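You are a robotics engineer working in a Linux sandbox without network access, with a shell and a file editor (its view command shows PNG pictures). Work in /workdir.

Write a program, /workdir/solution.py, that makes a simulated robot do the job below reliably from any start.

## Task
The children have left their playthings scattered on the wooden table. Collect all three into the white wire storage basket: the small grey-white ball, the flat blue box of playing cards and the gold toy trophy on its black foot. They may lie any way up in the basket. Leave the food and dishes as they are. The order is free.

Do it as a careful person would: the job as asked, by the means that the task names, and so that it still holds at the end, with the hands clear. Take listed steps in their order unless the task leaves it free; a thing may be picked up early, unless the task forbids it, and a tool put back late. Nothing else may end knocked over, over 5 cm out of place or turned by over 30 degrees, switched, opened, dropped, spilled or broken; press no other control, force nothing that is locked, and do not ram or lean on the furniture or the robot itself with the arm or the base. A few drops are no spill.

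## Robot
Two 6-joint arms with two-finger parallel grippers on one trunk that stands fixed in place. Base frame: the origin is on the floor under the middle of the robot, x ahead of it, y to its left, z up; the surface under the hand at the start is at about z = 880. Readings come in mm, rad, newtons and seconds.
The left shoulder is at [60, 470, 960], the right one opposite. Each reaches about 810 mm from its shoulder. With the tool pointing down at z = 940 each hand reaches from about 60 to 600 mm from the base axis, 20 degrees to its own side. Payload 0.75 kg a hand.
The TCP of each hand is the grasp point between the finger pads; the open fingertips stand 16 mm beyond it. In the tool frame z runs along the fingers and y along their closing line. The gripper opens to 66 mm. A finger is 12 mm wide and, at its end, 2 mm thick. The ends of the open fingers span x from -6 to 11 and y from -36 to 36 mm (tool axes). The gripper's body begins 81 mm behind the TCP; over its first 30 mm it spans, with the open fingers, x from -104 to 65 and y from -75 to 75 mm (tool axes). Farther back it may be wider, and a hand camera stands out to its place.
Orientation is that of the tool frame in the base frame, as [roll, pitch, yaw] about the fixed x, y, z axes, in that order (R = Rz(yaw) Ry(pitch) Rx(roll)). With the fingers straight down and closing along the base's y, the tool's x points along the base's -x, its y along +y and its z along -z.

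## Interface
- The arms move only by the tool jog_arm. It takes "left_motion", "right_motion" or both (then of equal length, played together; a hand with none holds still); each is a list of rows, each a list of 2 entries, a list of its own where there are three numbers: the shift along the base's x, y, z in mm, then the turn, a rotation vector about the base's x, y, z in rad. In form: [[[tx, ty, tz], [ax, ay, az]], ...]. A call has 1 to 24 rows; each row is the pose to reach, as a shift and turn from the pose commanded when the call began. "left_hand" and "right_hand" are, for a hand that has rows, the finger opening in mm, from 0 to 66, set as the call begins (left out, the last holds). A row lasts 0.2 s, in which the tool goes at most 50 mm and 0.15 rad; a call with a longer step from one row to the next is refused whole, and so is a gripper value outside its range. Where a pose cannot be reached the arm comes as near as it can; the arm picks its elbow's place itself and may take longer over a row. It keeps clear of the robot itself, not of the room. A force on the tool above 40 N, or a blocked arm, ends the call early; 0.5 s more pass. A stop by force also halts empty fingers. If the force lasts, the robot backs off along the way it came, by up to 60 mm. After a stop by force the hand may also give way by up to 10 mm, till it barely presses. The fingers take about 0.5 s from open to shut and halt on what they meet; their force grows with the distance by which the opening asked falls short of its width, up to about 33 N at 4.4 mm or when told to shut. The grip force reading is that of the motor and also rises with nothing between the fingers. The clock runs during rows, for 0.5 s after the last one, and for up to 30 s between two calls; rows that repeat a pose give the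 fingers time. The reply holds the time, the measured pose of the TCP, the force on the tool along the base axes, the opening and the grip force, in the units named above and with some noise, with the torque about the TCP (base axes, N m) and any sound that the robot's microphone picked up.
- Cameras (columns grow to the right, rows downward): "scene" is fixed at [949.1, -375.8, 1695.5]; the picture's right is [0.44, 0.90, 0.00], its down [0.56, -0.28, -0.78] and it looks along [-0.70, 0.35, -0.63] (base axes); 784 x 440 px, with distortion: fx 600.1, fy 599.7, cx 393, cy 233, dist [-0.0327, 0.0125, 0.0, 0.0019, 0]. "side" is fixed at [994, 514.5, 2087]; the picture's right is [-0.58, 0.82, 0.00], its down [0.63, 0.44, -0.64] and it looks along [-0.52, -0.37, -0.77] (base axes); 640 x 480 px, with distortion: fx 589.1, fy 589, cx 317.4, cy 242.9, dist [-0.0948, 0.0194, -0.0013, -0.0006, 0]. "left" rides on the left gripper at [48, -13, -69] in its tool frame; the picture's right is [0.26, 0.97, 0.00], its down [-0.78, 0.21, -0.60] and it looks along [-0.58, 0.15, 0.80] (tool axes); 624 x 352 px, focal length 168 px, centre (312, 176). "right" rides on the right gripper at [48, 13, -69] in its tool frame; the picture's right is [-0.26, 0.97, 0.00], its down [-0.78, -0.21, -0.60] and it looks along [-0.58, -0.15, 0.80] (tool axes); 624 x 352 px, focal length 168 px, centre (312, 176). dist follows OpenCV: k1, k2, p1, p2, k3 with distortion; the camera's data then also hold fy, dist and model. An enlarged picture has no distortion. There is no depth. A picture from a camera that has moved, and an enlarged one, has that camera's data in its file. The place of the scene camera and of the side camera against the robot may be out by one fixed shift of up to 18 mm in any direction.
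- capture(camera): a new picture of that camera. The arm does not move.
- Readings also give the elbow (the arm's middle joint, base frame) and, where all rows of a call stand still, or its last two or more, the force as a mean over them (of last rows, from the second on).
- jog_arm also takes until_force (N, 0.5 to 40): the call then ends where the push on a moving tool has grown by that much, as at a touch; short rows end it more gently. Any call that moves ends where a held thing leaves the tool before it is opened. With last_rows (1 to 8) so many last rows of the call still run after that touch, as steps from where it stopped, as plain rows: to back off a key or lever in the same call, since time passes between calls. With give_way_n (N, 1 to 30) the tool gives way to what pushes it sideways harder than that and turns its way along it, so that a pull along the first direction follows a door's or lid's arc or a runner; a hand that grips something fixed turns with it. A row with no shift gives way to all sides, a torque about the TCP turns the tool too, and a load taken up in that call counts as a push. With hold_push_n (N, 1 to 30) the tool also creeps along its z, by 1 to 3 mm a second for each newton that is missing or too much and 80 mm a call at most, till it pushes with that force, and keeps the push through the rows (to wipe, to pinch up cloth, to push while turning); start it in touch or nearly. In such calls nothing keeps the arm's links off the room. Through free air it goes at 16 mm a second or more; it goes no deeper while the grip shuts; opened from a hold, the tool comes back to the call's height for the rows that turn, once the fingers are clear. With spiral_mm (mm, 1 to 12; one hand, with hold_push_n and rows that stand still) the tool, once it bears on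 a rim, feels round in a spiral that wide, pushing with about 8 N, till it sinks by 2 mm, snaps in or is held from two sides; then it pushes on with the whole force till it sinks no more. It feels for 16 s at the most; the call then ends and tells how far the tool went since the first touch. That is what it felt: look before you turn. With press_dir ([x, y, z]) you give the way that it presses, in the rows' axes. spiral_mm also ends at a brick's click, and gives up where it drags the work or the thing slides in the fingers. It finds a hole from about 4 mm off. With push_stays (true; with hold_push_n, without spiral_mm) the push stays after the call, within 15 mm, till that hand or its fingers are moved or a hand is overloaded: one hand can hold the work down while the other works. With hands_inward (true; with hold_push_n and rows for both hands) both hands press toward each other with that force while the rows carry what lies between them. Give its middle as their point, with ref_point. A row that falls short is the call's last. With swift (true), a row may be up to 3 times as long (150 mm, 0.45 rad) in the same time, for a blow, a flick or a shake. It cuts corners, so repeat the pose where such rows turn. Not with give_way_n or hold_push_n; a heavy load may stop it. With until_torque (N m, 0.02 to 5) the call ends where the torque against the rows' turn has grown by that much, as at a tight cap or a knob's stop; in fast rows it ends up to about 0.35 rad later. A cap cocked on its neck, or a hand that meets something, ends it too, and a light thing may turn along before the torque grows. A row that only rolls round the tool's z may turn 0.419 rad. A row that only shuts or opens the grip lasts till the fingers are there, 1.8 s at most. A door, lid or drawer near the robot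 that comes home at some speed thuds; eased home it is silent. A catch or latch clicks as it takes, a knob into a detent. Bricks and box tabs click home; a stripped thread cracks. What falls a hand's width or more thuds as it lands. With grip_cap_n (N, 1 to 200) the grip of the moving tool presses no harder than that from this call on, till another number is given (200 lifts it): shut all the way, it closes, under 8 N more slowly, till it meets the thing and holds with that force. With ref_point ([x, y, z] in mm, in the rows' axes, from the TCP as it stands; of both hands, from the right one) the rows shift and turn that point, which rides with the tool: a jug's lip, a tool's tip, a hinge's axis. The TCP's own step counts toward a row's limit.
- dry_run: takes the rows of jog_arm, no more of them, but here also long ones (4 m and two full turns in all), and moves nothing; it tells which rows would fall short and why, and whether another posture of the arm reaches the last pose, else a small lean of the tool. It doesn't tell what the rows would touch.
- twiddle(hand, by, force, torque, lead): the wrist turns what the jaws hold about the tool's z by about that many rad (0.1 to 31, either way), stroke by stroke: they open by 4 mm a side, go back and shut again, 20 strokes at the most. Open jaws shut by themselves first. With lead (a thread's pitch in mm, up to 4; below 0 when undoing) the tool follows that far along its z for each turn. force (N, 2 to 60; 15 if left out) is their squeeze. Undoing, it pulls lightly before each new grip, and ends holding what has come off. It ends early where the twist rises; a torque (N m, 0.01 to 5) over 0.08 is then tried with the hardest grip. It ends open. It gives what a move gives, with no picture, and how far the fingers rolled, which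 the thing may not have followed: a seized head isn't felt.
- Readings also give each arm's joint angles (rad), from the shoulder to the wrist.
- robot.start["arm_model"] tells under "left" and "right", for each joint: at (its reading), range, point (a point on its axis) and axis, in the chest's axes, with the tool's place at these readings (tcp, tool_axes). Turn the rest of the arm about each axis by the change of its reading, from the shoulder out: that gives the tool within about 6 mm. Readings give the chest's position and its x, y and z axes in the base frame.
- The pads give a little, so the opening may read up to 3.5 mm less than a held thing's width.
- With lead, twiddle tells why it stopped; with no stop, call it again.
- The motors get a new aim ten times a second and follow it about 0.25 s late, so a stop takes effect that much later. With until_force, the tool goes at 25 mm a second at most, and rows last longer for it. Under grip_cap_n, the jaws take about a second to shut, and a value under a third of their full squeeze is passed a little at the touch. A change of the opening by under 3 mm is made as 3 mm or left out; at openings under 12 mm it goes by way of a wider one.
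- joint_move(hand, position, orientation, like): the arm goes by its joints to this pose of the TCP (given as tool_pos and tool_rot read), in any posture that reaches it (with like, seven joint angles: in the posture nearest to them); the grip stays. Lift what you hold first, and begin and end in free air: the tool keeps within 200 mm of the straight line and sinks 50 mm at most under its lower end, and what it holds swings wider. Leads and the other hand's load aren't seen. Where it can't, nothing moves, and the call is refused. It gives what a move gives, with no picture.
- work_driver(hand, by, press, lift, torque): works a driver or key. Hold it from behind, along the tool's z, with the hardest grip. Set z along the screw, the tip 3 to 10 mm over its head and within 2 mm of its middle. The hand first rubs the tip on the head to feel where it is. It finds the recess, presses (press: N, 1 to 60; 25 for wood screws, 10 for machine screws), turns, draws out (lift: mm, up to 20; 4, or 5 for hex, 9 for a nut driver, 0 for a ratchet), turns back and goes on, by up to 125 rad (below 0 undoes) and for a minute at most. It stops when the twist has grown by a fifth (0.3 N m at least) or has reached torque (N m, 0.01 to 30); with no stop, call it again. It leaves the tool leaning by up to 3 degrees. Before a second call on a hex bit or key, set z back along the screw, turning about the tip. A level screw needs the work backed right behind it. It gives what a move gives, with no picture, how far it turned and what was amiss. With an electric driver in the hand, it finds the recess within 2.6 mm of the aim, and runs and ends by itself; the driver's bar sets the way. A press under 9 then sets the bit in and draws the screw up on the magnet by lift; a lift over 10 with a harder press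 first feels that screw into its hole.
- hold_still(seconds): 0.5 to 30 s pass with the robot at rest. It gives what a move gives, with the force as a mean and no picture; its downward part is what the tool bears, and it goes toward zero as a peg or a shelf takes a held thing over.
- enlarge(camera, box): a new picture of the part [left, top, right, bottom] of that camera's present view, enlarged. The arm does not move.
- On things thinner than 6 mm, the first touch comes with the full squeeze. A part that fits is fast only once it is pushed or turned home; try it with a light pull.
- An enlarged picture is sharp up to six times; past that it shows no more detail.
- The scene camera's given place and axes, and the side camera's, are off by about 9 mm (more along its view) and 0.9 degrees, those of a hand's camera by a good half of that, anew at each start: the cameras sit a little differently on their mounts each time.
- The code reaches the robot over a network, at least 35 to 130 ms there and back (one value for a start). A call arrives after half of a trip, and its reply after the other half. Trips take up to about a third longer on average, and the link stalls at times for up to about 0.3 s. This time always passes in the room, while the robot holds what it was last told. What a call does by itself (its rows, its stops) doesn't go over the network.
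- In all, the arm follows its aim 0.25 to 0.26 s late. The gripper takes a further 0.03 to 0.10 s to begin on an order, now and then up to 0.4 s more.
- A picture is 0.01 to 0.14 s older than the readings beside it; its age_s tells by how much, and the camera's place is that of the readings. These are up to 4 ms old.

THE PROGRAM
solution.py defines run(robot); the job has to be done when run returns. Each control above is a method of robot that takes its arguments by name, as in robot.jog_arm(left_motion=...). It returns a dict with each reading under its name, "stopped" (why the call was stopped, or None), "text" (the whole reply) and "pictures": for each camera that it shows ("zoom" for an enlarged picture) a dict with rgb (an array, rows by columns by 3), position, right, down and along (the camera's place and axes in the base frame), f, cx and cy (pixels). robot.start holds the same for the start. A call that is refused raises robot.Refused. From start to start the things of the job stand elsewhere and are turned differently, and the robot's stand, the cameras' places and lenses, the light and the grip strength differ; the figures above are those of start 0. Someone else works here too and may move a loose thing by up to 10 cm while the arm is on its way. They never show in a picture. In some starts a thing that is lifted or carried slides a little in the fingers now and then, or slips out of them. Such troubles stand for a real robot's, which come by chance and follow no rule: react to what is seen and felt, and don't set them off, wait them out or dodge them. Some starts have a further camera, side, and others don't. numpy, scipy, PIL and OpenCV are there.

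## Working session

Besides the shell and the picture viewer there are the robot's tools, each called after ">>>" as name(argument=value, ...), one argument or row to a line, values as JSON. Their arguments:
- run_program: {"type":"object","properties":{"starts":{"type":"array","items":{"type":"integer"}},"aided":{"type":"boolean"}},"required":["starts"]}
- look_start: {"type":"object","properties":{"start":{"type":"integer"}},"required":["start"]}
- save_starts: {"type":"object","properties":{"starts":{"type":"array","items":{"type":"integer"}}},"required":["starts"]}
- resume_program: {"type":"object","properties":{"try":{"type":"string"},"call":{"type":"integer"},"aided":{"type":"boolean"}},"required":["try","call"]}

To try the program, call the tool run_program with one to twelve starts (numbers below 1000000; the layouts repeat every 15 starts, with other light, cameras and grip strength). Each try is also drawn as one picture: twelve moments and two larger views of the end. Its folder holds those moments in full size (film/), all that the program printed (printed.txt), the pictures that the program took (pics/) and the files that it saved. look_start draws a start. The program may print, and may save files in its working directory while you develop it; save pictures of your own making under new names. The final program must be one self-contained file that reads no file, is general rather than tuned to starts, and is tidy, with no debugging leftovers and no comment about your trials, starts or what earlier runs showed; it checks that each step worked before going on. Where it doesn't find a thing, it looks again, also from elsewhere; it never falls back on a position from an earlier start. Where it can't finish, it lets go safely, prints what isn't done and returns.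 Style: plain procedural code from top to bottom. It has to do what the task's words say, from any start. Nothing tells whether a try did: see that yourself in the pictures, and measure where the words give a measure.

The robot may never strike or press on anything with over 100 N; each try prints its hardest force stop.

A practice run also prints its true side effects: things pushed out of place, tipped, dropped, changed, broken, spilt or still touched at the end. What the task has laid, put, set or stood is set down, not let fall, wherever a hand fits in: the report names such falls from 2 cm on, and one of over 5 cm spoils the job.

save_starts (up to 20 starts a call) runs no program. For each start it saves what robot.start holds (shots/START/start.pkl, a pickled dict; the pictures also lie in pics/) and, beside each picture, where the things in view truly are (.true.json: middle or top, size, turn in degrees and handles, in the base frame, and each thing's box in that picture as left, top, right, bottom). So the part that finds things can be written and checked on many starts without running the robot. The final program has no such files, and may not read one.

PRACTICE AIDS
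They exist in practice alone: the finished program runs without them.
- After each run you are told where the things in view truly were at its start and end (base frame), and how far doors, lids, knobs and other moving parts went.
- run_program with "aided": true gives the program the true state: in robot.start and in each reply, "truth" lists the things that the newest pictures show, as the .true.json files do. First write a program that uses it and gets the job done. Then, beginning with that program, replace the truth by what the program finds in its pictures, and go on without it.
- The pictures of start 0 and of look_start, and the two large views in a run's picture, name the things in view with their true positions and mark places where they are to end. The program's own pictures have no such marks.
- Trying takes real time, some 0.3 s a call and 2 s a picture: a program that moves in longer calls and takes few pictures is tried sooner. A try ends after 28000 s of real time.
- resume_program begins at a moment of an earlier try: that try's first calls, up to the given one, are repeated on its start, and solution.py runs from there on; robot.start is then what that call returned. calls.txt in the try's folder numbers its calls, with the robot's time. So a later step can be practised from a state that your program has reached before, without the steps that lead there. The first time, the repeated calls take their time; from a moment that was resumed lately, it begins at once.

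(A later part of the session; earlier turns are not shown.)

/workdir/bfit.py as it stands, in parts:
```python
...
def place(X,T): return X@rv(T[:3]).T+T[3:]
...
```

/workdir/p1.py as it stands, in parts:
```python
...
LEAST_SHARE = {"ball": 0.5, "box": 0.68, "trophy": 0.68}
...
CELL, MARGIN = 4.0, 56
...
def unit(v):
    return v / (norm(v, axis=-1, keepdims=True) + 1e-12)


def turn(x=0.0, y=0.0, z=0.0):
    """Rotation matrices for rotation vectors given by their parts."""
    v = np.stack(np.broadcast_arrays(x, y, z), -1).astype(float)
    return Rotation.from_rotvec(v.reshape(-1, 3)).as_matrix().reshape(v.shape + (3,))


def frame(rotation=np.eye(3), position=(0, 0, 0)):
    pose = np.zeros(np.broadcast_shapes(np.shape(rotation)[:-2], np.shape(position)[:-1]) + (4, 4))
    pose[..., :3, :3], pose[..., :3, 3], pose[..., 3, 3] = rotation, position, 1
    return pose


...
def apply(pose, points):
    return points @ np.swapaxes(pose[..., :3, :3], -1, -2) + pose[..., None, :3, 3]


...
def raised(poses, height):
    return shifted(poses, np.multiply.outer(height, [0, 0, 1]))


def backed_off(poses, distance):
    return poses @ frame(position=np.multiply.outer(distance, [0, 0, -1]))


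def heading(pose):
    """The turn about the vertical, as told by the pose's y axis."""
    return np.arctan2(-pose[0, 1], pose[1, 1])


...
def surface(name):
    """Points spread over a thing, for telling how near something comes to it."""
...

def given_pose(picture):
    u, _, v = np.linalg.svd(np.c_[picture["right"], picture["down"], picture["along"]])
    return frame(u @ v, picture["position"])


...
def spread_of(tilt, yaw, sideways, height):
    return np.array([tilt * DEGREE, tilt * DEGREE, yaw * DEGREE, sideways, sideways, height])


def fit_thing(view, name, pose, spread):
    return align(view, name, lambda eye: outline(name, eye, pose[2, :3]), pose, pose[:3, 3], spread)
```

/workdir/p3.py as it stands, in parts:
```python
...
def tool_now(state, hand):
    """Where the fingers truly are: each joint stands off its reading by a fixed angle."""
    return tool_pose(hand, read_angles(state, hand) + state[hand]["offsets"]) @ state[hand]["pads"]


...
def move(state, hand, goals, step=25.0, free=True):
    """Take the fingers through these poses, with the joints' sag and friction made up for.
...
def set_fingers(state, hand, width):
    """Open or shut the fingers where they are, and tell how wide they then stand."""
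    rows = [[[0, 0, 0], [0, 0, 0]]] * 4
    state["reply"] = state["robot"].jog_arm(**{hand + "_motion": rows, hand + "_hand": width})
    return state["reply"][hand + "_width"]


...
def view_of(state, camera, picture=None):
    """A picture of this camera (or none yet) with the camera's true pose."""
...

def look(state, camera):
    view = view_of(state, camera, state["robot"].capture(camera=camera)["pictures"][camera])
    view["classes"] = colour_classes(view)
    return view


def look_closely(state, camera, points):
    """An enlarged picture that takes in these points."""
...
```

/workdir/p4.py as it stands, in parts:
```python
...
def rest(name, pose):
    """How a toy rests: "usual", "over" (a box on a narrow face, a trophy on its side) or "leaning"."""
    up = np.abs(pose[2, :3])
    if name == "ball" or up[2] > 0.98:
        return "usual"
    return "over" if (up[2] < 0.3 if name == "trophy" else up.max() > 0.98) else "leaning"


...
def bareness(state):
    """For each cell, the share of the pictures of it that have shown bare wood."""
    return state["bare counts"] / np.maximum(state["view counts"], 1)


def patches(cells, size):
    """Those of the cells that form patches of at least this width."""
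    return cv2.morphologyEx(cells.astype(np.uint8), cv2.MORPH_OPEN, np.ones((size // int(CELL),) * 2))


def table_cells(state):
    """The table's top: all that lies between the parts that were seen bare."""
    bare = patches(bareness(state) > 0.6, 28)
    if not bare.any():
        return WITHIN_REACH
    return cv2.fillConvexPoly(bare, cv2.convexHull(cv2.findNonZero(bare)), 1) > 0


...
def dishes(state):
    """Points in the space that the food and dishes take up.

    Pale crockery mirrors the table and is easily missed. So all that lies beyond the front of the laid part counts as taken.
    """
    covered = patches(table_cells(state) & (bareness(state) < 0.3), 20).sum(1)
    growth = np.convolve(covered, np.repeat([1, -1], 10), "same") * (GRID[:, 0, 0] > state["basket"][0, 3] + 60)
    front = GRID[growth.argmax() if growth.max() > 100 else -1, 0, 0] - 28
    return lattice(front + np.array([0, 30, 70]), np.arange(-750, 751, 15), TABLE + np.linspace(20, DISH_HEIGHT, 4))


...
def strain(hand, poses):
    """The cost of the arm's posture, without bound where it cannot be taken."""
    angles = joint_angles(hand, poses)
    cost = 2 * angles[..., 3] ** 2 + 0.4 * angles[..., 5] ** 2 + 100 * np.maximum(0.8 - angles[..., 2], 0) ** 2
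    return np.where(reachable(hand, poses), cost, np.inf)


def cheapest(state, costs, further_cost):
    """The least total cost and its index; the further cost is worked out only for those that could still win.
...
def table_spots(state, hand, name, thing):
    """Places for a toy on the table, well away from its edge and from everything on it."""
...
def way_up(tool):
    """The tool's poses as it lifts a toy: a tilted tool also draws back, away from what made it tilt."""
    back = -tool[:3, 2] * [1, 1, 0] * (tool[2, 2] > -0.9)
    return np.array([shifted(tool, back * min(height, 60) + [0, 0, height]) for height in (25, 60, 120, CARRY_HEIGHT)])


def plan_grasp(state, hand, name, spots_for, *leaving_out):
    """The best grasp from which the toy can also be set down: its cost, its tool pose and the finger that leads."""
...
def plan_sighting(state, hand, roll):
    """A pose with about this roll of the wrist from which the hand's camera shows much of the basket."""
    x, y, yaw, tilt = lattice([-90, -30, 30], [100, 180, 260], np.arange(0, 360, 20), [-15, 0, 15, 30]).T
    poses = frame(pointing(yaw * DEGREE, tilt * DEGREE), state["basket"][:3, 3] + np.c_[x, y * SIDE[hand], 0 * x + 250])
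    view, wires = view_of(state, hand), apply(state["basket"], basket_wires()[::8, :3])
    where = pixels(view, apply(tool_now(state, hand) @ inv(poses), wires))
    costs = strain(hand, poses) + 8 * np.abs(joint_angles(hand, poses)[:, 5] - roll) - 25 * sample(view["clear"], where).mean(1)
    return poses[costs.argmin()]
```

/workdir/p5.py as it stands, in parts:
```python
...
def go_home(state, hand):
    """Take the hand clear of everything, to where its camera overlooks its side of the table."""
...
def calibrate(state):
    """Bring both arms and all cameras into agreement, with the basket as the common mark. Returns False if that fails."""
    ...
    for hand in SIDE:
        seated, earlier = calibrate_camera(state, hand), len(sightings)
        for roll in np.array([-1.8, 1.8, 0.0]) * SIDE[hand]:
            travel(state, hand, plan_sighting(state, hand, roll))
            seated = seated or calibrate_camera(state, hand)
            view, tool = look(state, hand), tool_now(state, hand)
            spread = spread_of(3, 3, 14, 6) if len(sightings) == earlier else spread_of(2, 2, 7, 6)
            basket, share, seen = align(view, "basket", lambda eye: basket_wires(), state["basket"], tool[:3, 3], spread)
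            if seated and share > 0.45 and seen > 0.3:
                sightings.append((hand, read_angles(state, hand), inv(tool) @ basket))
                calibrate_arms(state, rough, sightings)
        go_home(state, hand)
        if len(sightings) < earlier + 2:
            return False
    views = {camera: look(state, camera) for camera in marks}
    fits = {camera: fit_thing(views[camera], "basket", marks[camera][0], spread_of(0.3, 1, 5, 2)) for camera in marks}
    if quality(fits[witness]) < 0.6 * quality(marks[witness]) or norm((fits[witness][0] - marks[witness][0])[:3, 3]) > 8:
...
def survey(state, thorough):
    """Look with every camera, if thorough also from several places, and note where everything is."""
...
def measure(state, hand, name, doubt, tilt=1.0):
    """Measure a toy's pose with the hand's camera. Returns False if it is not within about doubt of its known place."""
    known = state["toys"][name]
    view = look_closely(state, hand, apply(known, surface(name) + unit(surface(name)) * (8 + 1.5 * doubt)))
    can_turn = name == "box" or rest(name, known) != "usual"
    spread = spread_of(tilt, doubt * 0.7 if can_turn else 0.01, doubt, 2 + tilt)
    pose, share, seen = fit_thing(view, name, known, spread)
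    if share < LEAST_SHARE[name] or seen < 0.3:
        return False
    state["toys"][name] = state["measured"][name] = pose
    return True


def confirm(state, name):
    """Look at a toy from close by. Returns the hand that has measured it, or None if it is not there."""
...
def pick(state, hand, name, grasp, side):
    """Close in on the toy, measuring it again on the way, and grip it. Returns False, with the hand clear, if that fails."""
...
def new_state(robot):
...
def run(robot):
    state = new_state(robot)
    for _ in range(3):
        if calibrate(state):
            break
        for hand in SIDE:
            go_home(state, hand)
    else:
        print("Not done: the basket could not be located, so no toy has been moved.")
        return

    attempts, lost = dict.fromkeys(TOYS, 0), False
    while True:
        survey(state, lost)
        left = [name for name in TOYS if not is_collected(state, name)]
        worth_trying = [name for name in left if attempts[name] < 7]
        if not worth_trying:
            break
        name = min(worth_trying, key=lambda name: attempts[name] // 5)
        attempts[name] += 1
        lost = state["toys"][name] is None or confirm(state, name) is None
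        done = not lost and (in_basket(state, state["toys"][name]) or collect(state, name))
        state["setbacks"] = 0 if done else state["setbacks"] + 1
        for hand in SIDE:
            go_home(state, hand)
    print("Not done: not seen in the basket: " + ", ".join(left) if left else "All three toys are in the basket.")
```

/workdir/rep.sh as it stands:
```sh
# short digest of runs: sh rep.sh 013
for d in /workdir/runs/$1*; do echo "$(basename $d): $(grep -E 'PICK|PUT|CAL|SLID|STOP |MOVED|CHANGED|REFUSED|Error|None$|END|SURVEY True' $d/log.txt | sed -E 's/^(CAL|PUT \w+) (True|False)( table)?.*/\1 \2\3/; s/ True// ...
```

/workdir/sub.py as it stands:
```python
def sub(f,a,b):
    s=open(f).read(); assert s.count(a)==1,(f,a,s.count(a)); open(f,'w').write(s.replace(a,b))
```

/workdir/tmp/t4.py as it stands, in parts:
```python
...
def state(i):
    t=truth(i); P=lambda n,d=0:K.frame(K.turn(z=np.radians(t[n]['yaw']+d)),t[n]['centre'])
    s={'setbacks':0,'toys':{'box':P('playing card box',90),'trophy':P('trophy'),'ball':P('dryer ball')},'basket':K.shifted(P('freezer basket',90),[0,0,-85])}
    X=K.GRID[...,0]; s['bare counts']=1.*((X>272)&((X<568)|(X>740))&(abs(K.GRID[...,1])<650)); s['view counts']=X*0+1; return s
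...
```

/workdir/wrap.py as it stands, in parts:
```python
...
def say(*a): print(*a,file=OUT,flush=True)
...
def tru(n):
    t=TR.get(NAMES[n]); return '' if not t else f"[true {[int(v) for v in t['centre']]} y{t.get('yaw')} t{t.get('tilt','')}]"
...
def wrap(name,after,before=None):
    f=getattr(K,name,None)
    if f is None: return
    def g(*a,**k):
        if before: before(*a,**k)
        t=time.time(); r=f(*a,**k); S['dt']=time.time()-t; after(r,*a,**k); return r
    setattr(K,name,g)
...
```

```bash
cd /workdir && python3 - <<'E'
from sub import sub
sub('p4.py','''def patches(cells, size):
    """Those of the cells that form patches of at least this width."""
    return cv2.morphologyEx(cells.astype(np.uint8), cv2.MORPH_OPEN, np.ones((size // int(CELL),) * 2))


''','')
sub('p4.py','patches(bareness(state) > 0.6, 28)','patches(bareness(state) > 0.6, 7)')
sub('p4.py','(bareness(state) < 0.3), 20)','(bareness(state) < 0.3), 5)')
sub('p1.py','''def given_pose(''','''def patches(mask, size):
    """The parts of a mask that are at least this wide."""
    return cv2.morphologyEx(mask.astype(np.uint8), cv2.MORPH_OPEN, np.ones((size, size)))


def given_pose(''')
sub('p3.py','''def look(state, camera):
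    view = view_of(state, camera, state["robot"].capture(camera=camera)["pictures"][camera])
''','''def look(state, camera):
    """A wide picture with its colour classes. Where it is overexposed, its white parts do not count."""
    view = view_of(state, camera, state["robot"].capture(camera=camera)["pictures"][camera])
    glare = patches(view["rgb"].min(2) > 228, 15)
    if glare.mean() > 0.1:
        view["clear"] *= 1 - glare
''')
sub('p5.py','''    """Measure a toy's pose with the hand's camera. Returns False if it is not within about doubt of its known place."""
    known = state["toys"][name]
    view = look_closely(state, hand, apply(known, surface(name) + unit(surface(name)) * (8 + 1.5 * doubt)))
    can_turn = name == "box" or rest(name, known) != "usual"
    spread = spread_of(tilt, doubt * 0.7 if can_turn else 0.01, doubt, 2 + tilt)
    pose, share, seen = fit_thing(view, name, known, spread)
    if share < LEAST_SHARE[name] or seen < 0.3:
        return False
    state["toys"][name] = state["measured"][name] = pose
    return True
''','''    """Measure a toy's pose with the hand's camera or, failing that, with a fixed one that shows it very clearly.

    Returns False if it is not within about doubt of its known place.
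    """
    known = state["toys"][name]
    around = apply(known, surface(name) + unit(surface(name)) * (8 + 1.5 * doubt))
    can_turn = name == "box" or rest(name, known) != "usual"
    spread = spread_of(tilt, doubt * 0.7 if can_turn else 0.01, doubt, 2 + tilt)
    for camera in [hand, *state["fixed"]]:
        pose, share, seen = fit_thing(look_closely(state, camera, around), name, known, spread)
        if share > (LEAST_SHARE[name] if camera == hand else 0.8) and seen > 0.3:
            state["toys"][name] = state["measured"][name] = pose
            return True
    return False
''')
sub('p5.py','share > 0.45 and seen > 0.3','share > 0.4 and seen > 0.3')
sub('p4.py','''    return poses[costs.argmin()]''','''    return poses[cheapest(state, costs, lambda i: 0)[1]]''')
sub('p5.py','''        if calibrate(state):
            break
''','''        if calibrate(state):
            break
        state["setbacks"] += 1
''')
E
sh build.sh
cat > exp1.py <<'E'
"""dev: fixed-camera measure comparison; knock the trophy over; stand the box; then run the normal loop"""
import sys; sys.path.insert(0,'/workdir')
import wrap, numpy as np
from wrap import K,say,desc,tru
from numpy.linalg import inv,norm
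def exp(robot):
    s=K.new_state(robot); K.calibrate(s); K.survey(s,False); rng=np.random.default_rng(int(abs(s['basket'][1,3])*100)); h='left'
    for n in K.TOYS:
        hh=K.confirm(s,n); P=s['toys'][n]
        for c in s['fixed']:
            Q,q,seen=K.fit_thing(K.look_closely(s,c,K.apply(P,K.surface(n)*1.6)),n,P,K.spread_of(1,3,5,3)); say('FIX',n,c,round(q,2),round(seen,2),(Q-P)[:3,3])
        K.go_home(s,hh)
    K.confirm(s,'trophy'); _,g,side=K.plan_grasp(s,h,'trophy',K.table_spots)
    if K.pick(s,h,'trophy',g,side):
        T=K.tool_now(s,h); th=s['toys']['trophy']; K.move(s,h,K.way_up(T))
        for _ in range(300):
            sp=K.table_spots(s,h,'trophy',th)[0][rng.integers(12)]
            P=K.frame(K.turn(z=rng.uniform(0,6.3))@K.turn(y=rng.choice([-.6,.6]))@K.turn(z=-K.heading(T))@th[:3,:3],sp); P=K.raised(P,2-(K.surface('trophy')@P[2,:3]).min())
            low=P@inv(s[h]['grip']); tip=P[:2,3]+K.unit(P[:2,2])*130
            if np.isfinite(K.strain(h,K.raised(low,[0,170]))).all() and 340<tip[0]<520 and low[2,2]<-.6: break
        K.move(s,h,[K.raised(low,170),low],14); K.set_fingers(s,h,66); K.move(s,h,[K.backed_off(low,60)],20); K.go_home(s,h); robot.hold_still(seconds=3); K.look(s,h); say('KNOCKED',tru('trophy'),wrap.S['p'].n)
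    K.new_state=lambda r:s; K.calibrate=lambda s:True; s['measured']={}; K.TOYS=('trophy','box','ball')[::-1]
    K.run(robot)
def go(robot): wrap.go(robot,exp)
E
printf "import sys; sys.path.insert(0,'/workdir')\nimport exp1\ndef run(robot): exp1.go(robot)\n" > solution.py; sed -i 's/PICK|PUT/KNOCK|PICK|PUT/' rep.sh
```

```text
(no output)
```

>>> run_program(
  starts=[111,120,123,129],
  aided=true,
)

```text
start 111: the program ran to its end; ended at 510 s after 342 calls; force stops 0; side effects: none; picture: runs/020_start111/film.png
truly, at the start (base frame, mm): dryer ball middle [350.0, -370.0, 911.0], turned -108.0 degrees; freezer basket middle [455.0, -50.0, 965.0], turned -180.0 degrees; playing card box middle [353.0, 322.0, 890.0], turned -180.0 degrees; trophy middle [428.0, 216.0, 955.0], turned 97.0 degrees
truly, at the end (base frame, mm): dryer ball middle [455.0, -126.0, 917.0], turned -36.0 degrees; freezer basket middle [455.0, -50.0, 965.0], turned 180.0 degrees; playing card box middle [460.0, -31.0, 896.0], turned 1.0 degrees; trophy middle [443.0, 485.0, 910.0], turned -10.0 degrees
truly, parts that move: kitchen scale tare button slides from 0 (shut) to 2 (open) mm: -0 at the start, -0 to -0 on the way, -0 at the end; spray bottle trigger turns from 0 (shut) to 20 (open) degrees: -0 at the start, -0 to -0 on the way, -0 at the end
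Not done: not seen in the basket: trophy

start 120: the program crashed; ended at 465 s after 277 calls; force stops 0; side effects: chest freezer basket was pushed out of place; trophy is still touched; picture: runs/020_start120/film.png
truly, at the start (base frame, mm): dryer ball middle [342.0, -303.0, 911.0], turned 163.0 degrees; freezer basket middle [378.0, 46.0, 965.0], turned 6.0 degrees; playing card box middle [376.0, 403.0, 890.0], turned -6.0 degrees; trophy middle [481.0, 332.0, 955.0], turned -136.0 degrees; coffee cup middle [600.0, 390.0, 928.0], turned 90.0 degrees; kitchen scale tare button middle [604.0, -525.0, 899.0], slid to -0.0 (shut 0.0, open 2.0); table spoon middle [640.0, 480.0, 882.0], turned 95.0 degrees; red mug middle [598.0, 263.0, 926.0], turned -90.0 degrees
truly, at the end (base frame, mm): dryer ball middle [370.0, -242.0, 917.0], turned -138.0 degrees; freezer basket middle [374.0, -173.0, 965.0], turned -1.0 degrees; playing card box middle [372.0, -152.0, 896.0], turned -2.0 degrees; trophy middle [391.0, -92.0, 1136.0], turned 36.0 degrees; milk jug middle [601.0, -73.0, 945.0], turned -90.0 degrees; mixing bowl middle [630.0, -250.0, 918.0], turned 90.0 degrees; water pitcher middle [602.0, 109.0, 945.0], turned -90.0 degrees
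truly, parts that move: kitchen scale tare button slides from 0 (shut) to 2 (open) mm: -0 at the start, -0 to -0 on the way, -0 at the end
 line 62, in go
    try: (fn or K.run)(S['p'])
         ~~~~~~~~~~~~~^^^^^^^^
  File "/workdir/exp1.py", line 23, in exp
    K.run(robot)
    ~~~~~^^^^^^^
  File "/workdir/core.py", line 1280, in run
    done = not lost and (in_basket(state, state["toys"][name]) or collect(state, name))
                                                                  ~~~~~~~^^^^^^^^^^^^^
  File "/workdir/core.py", line 1233, in collect
    return pick(state, hand, name, grasp, side) and put(state, hand, name, basket_spots)
                                                    ~~~^^^^^^^^^^^^^^^^^^^^^^^^^^^^^^^^^
  File "/workdir/wrap.py", line 34, in g
    t=time.time(); r=f(*a,**k); S['dt']=time.time()-t; after(r,*a,**k); return r
                     ~^^^^^^^^
  File "/workdir/core.py", line 1178, in put
    if bring_down(state, hand, name, way):
       ~~~~~~~~~~^^^^^^^^^^^^^^^^^^^^^^^^
  File "/workdir/core.py", line 1147, in bring_down
    if any([has_slid(state, hand, name), basket_changed(state, name)]):
            ~~~~~~~~^^^^^^^^^^^^^^^^^^^
  File "/workdir/wrap.py", line 34, in g
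    t=time.time(); r=f(*a,**k); S['dt']=time.time()-t; after(r,*a,**k); return r
                     ~^^^^^^^^
  File "/workdir/core.py", line 1097, in has_slid
    fitted, share, seen = align(view, name, lambda eye: outline(name, eye, state["toys"][name][2, :3]), grip, np.zeros(3), spread)
                          ~~~~~^^^^^^^^^^^^^^^^^^^^^^^^^^^^^^^^^^^^^^^^^^^^^^^^^^^^^^^^^^^^^^^^^^^^^^^^^^^^^^^^^^^^^^^^^^^^^^^^^^^
  File "/workdir/wrap.py", line 34, in g
    t=time.time(); r=f(*a,**k); S['dt']=time.time()-t; after(r,*a,**k); return r
                     ~^^^^^^^^
  File "/workdir/core.py", line 336, in align
    change, met, seen = improve(change, span * tolerance)
                        ~~~~~~~^^^^^^^^^^^^^^^^^^^^^^^^^^
  File "/workdir/core.py", line 320, in improve
    clear = np.minimum(*(sample(view["clear"], trial + k * normal[:, None]) for k in (-3, 3))) > 0.99
            ~~~~~~~~~~^^^^^^^^^^^^^^^^^^^^^^^^^^^^^^^^^^^^^^^^^^^^^^^^^^^^^^^^^^^^^^^^^^^^^^^^
  File "/workdir/core.py", line 320, in <genexpr>
    clear = np.minimum(*(sample(view["clear"], trial + k * normal[:, None]) for k in (-3, 3))) > 0.99
                         ~~~~~~^^^^^^^^^^^^^^^^^^^^^^^^^^^^^^^^^^^^^^^^^^^^
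  File "/workdir/core.py", line 215, in sample
    table = np.clip(where, -9, 9999).astype(np.float32).reshape(len(where), -1, 2)
ValueError: cannot reshape array of size 0 into shape (0,newaxis,2)

start 123: the program ran to its end; ended at 293 s after 182 calls; force stops 0; side effects: none; picture: runs/020_start123/film.png
truly, at the start (base frame, mm): dryer ball middle [385.0, -481.0, 911.0], turned -27.0 degrees; freezer basket middle [374.0, -84.0, 965.0], turned -168.0 degrees; playing card box middle [314.0, 364.0, 890.0], turned 23.0 degrees; trophy middle [428.0, 340.0, 955.0], turned 45.0 degrees; coffee cup middle [600.0, 290.0, 928.0], turned 90.0 degrees; kitchen scale tare button middle [604.0, -625.0, 899.0], slid to -0.0 (shut 0.0, open 2.0); mixing bowl middle [630.0, -350.0, 918.0], turned 90.0 degrees; table spoon middle [640.0, 380.0, 882.0], turned 95.0 degrees; used plate middle [640.0, 510.0, 891.0], turned 90.0 degrees
truly, at the end (base frame, mm): dryer ball middle [394.0, -172.0, 917.0], turned 60.0 degrees; freezer basket middle [374.0, -84.0, 965.0], turned -168.0 degrees; playing card box middle [371.0, -73.0, 896.0], turned 12.0 degrees; trophy middle [366.0, -24.0, 927.0], turned 31.0 degrees
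truly, parts that move: kitchen scale tare button slides from 0 (shut) to 2 (open) mm: -0 at the start, -0 to -0 on the way, -0 at the end
All three toys are in the basket.

start 129: the program ran to its end; ended at 282 s after 182 calls; force stops 0; side effects: none; picture: runs/020_start129/film.png
truly, at the start (base frame, mm): dryer ball middle [484.0, -246.0, 911.0], turned 131.0 degrees; freezer basket middle [364.0, 67.0, 965.0], turned -171.0 degrees; playing card box middle [354.0, 395.0, 890.0], turned -56.0 degrees; trophy middle [487.0, 458.0, 955.0], turned 116.0 degrees; kitchen scale tare button middle [604.0, -525.0, 899.0], slid to -0.0 (shut 0.0, open 2.0)
truly, at the end (base frame, mm): dryer ball middle [378.0, -11.0, 917.0], turned -161.0 degrees; freezer basket middle [364.0, 67.0, 965.0], turned -171.0 degrees; playing card box middle [361.0, 86.0, 896.0], turned -157.0 degrees; trophy middle [351.0, 150.0, 928.0], turned 28.0 degrees; coffee cup middle [600.0, 390.0, 928.0], turned 90.0 degrees
truly, parts that move: kitchen scale tare button slides from 0 (shut) to 2 (open) mm: -0 at the start, -0 to -0 on the way, -0 at the end
All three toys are in the basket.
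```

```bash
cd /workdir && sh rep.sh 018; grep -h FIX runs/018*/log.txt | tr '\n' ';'
```

```text
018*:  grep: /workdir/runs/018*/log.txt: No such file or directory
cat: '/workdir/runs/018*/printed.txt': No such file or directory
grep: runs/018*/log.txt: No such file or directory
```

```bash
cd /workdir && ls && sh rep.sh 020 2>&1 | head -150
```

```text
__pycache__
bfit.py
brep.sh
build.sh
bulk.py
core.py
crops.py
dev.py
err.py
exp1.py
fing.py
fing2.py
fm.py
hb.py
lib.py
old
p1.py
p2.py
p3.py
p4.py
p5.py
pics
rep.sh
runs
shots
solution.py
start0
sub.py
tmp
tools.py
tro.py
vis.py
wrap.py
020_start111: CAL;PICK trophy;MOVED 51 trophy [427, 215, 955] [409, 236, 1141];MOVED 52 trophy [409, 236, 1141] [445, 454, 1136];MOVED 53 trophy [445, 454, 1136] [450, 529, 960];MOVED 55 trophy [450, 529, 959] [443, 485, 910];KNOCKED [true [443, 485, 910] y-10 t90] 60;MOVED 69 dryer ball [350, -370, 911] [394, -327, 911];PICK ball False;PICK ball;PUT ball;PICK box;PUT box;CONFIRM trophy None;SURVEY;CONFIRM trophy None;SURVEY;CONFIRM trophy None;SURVEY;CONFIRM trophy None;SURVEY;CONFIRM trophy None;SURVEY;CONFIRM trophy None;SURVEY;CONFIRM trophy None;SURVEY;END maxF 34; Not done: not seen in the basket: trophy
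020_start120: CAL;PICK trophy;MOVED 53 trophy [481, 331, 955] [481, 331, 1141];MOVED 54 trophy [481, 331, 1141] [384, 561, 1131];MOVED 55 trophy [384, 561, 1131] [372, 583, 961];MOVED 56 trophy [372, 583, 961] [395, 549, 910];KNOCKED [true [395, 549, 910] y-144 t90] 60;PICK ball;PUT ball;MOVED 103 playing card box [376, 403, 890] [331, 327, 890];PICK box False;PICK box;PUT box;PICK trophy;MOVED 162 dryer ball [384, -23, 917] [377, -90, 917];MOVED 162 freezer basket [378, 46, 965] [371, -21, 965];MOVED 162 playing card box [374, 66, 896] [367, -1, 896];SLID trophy (371,119,1097 y-83 t81 u-0.16) [true [369, 129, 1093] y-159 t112];BASKET MOVED (373,-23,880 y96 t-0 u10) [true [371, -22, 965] y6 t0];BASKET CHANGED;SLID trophy (360,74,1127 y96 t47 u-0.68) [true [360, 68, 1134] y31 t133];SLID trophy (381,48,974 y-40 t73 u-0.29) [true [370, 55, 976] y-119 t105];BASKET CHANGED;BASKET CHANGED;PUT trophy False;PICK trophy;MOVED 233 dryer ball [377, -91, 917] [370, -242, 917];MOVED 233 freezer basket [371, -22, 965] [374, -173, 965];MOVED 233 playing card box [367, -1, 896] [372, -152, 896];BASKET MOVED (375,-174,880 y88 t-0 u10) [true [374, -173, 965] y-1 t0];BASKET CHANGED;PUT trophy False;PICK trophy;ValueError: cannot reshape array of size 0 into shape (0,newaxis,2);END maxF 30; ValueError: cannot reshape array of size 0 into shape (0,newaxis,2)
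020_start123: CAL;PICK trophy;MOVED 54 trophy [428, 340, 955] [429, 339, 1139];MOVED 55 trophy [429, 339, 1139] [398, 634, 1108];MOVED 56 trophy [398, 634, 1108] [370, 582, 910];STOP 56 stopped in row 13 (left hand): the held thing left the tool;KNOCKED [true [370, 582, 910] y159 t90] 61;PICK ball;PUT ball;PICK box;PUT box;PICK trophy;PUT trophy;END maxF 28; All three toys are in the basket.
020_start129: CAL;PICK trophy;MOVED 53 trophy [488, 457, 955] [489, 457, 1139];MOVED 54 trophy [489, 457, 1139] [378, 610, 1129];MOVED 55 trophy [378, 610, 1129] [371, 617, 958];MOVED 56 trophy [371, 617, 958] [356, 659, 910];KNOCKED [true [356, 659, 910] y-166 t90] 61;PICK ball;PUT ball;PICK box;PUT box;PICK trophy;SLID trophy (355,151,1096 y-52 t79 u-0.19) [true [351, 158, 1097] y34 t101];PUT trophy;END maxF 29; All three toys are in the basket.
```

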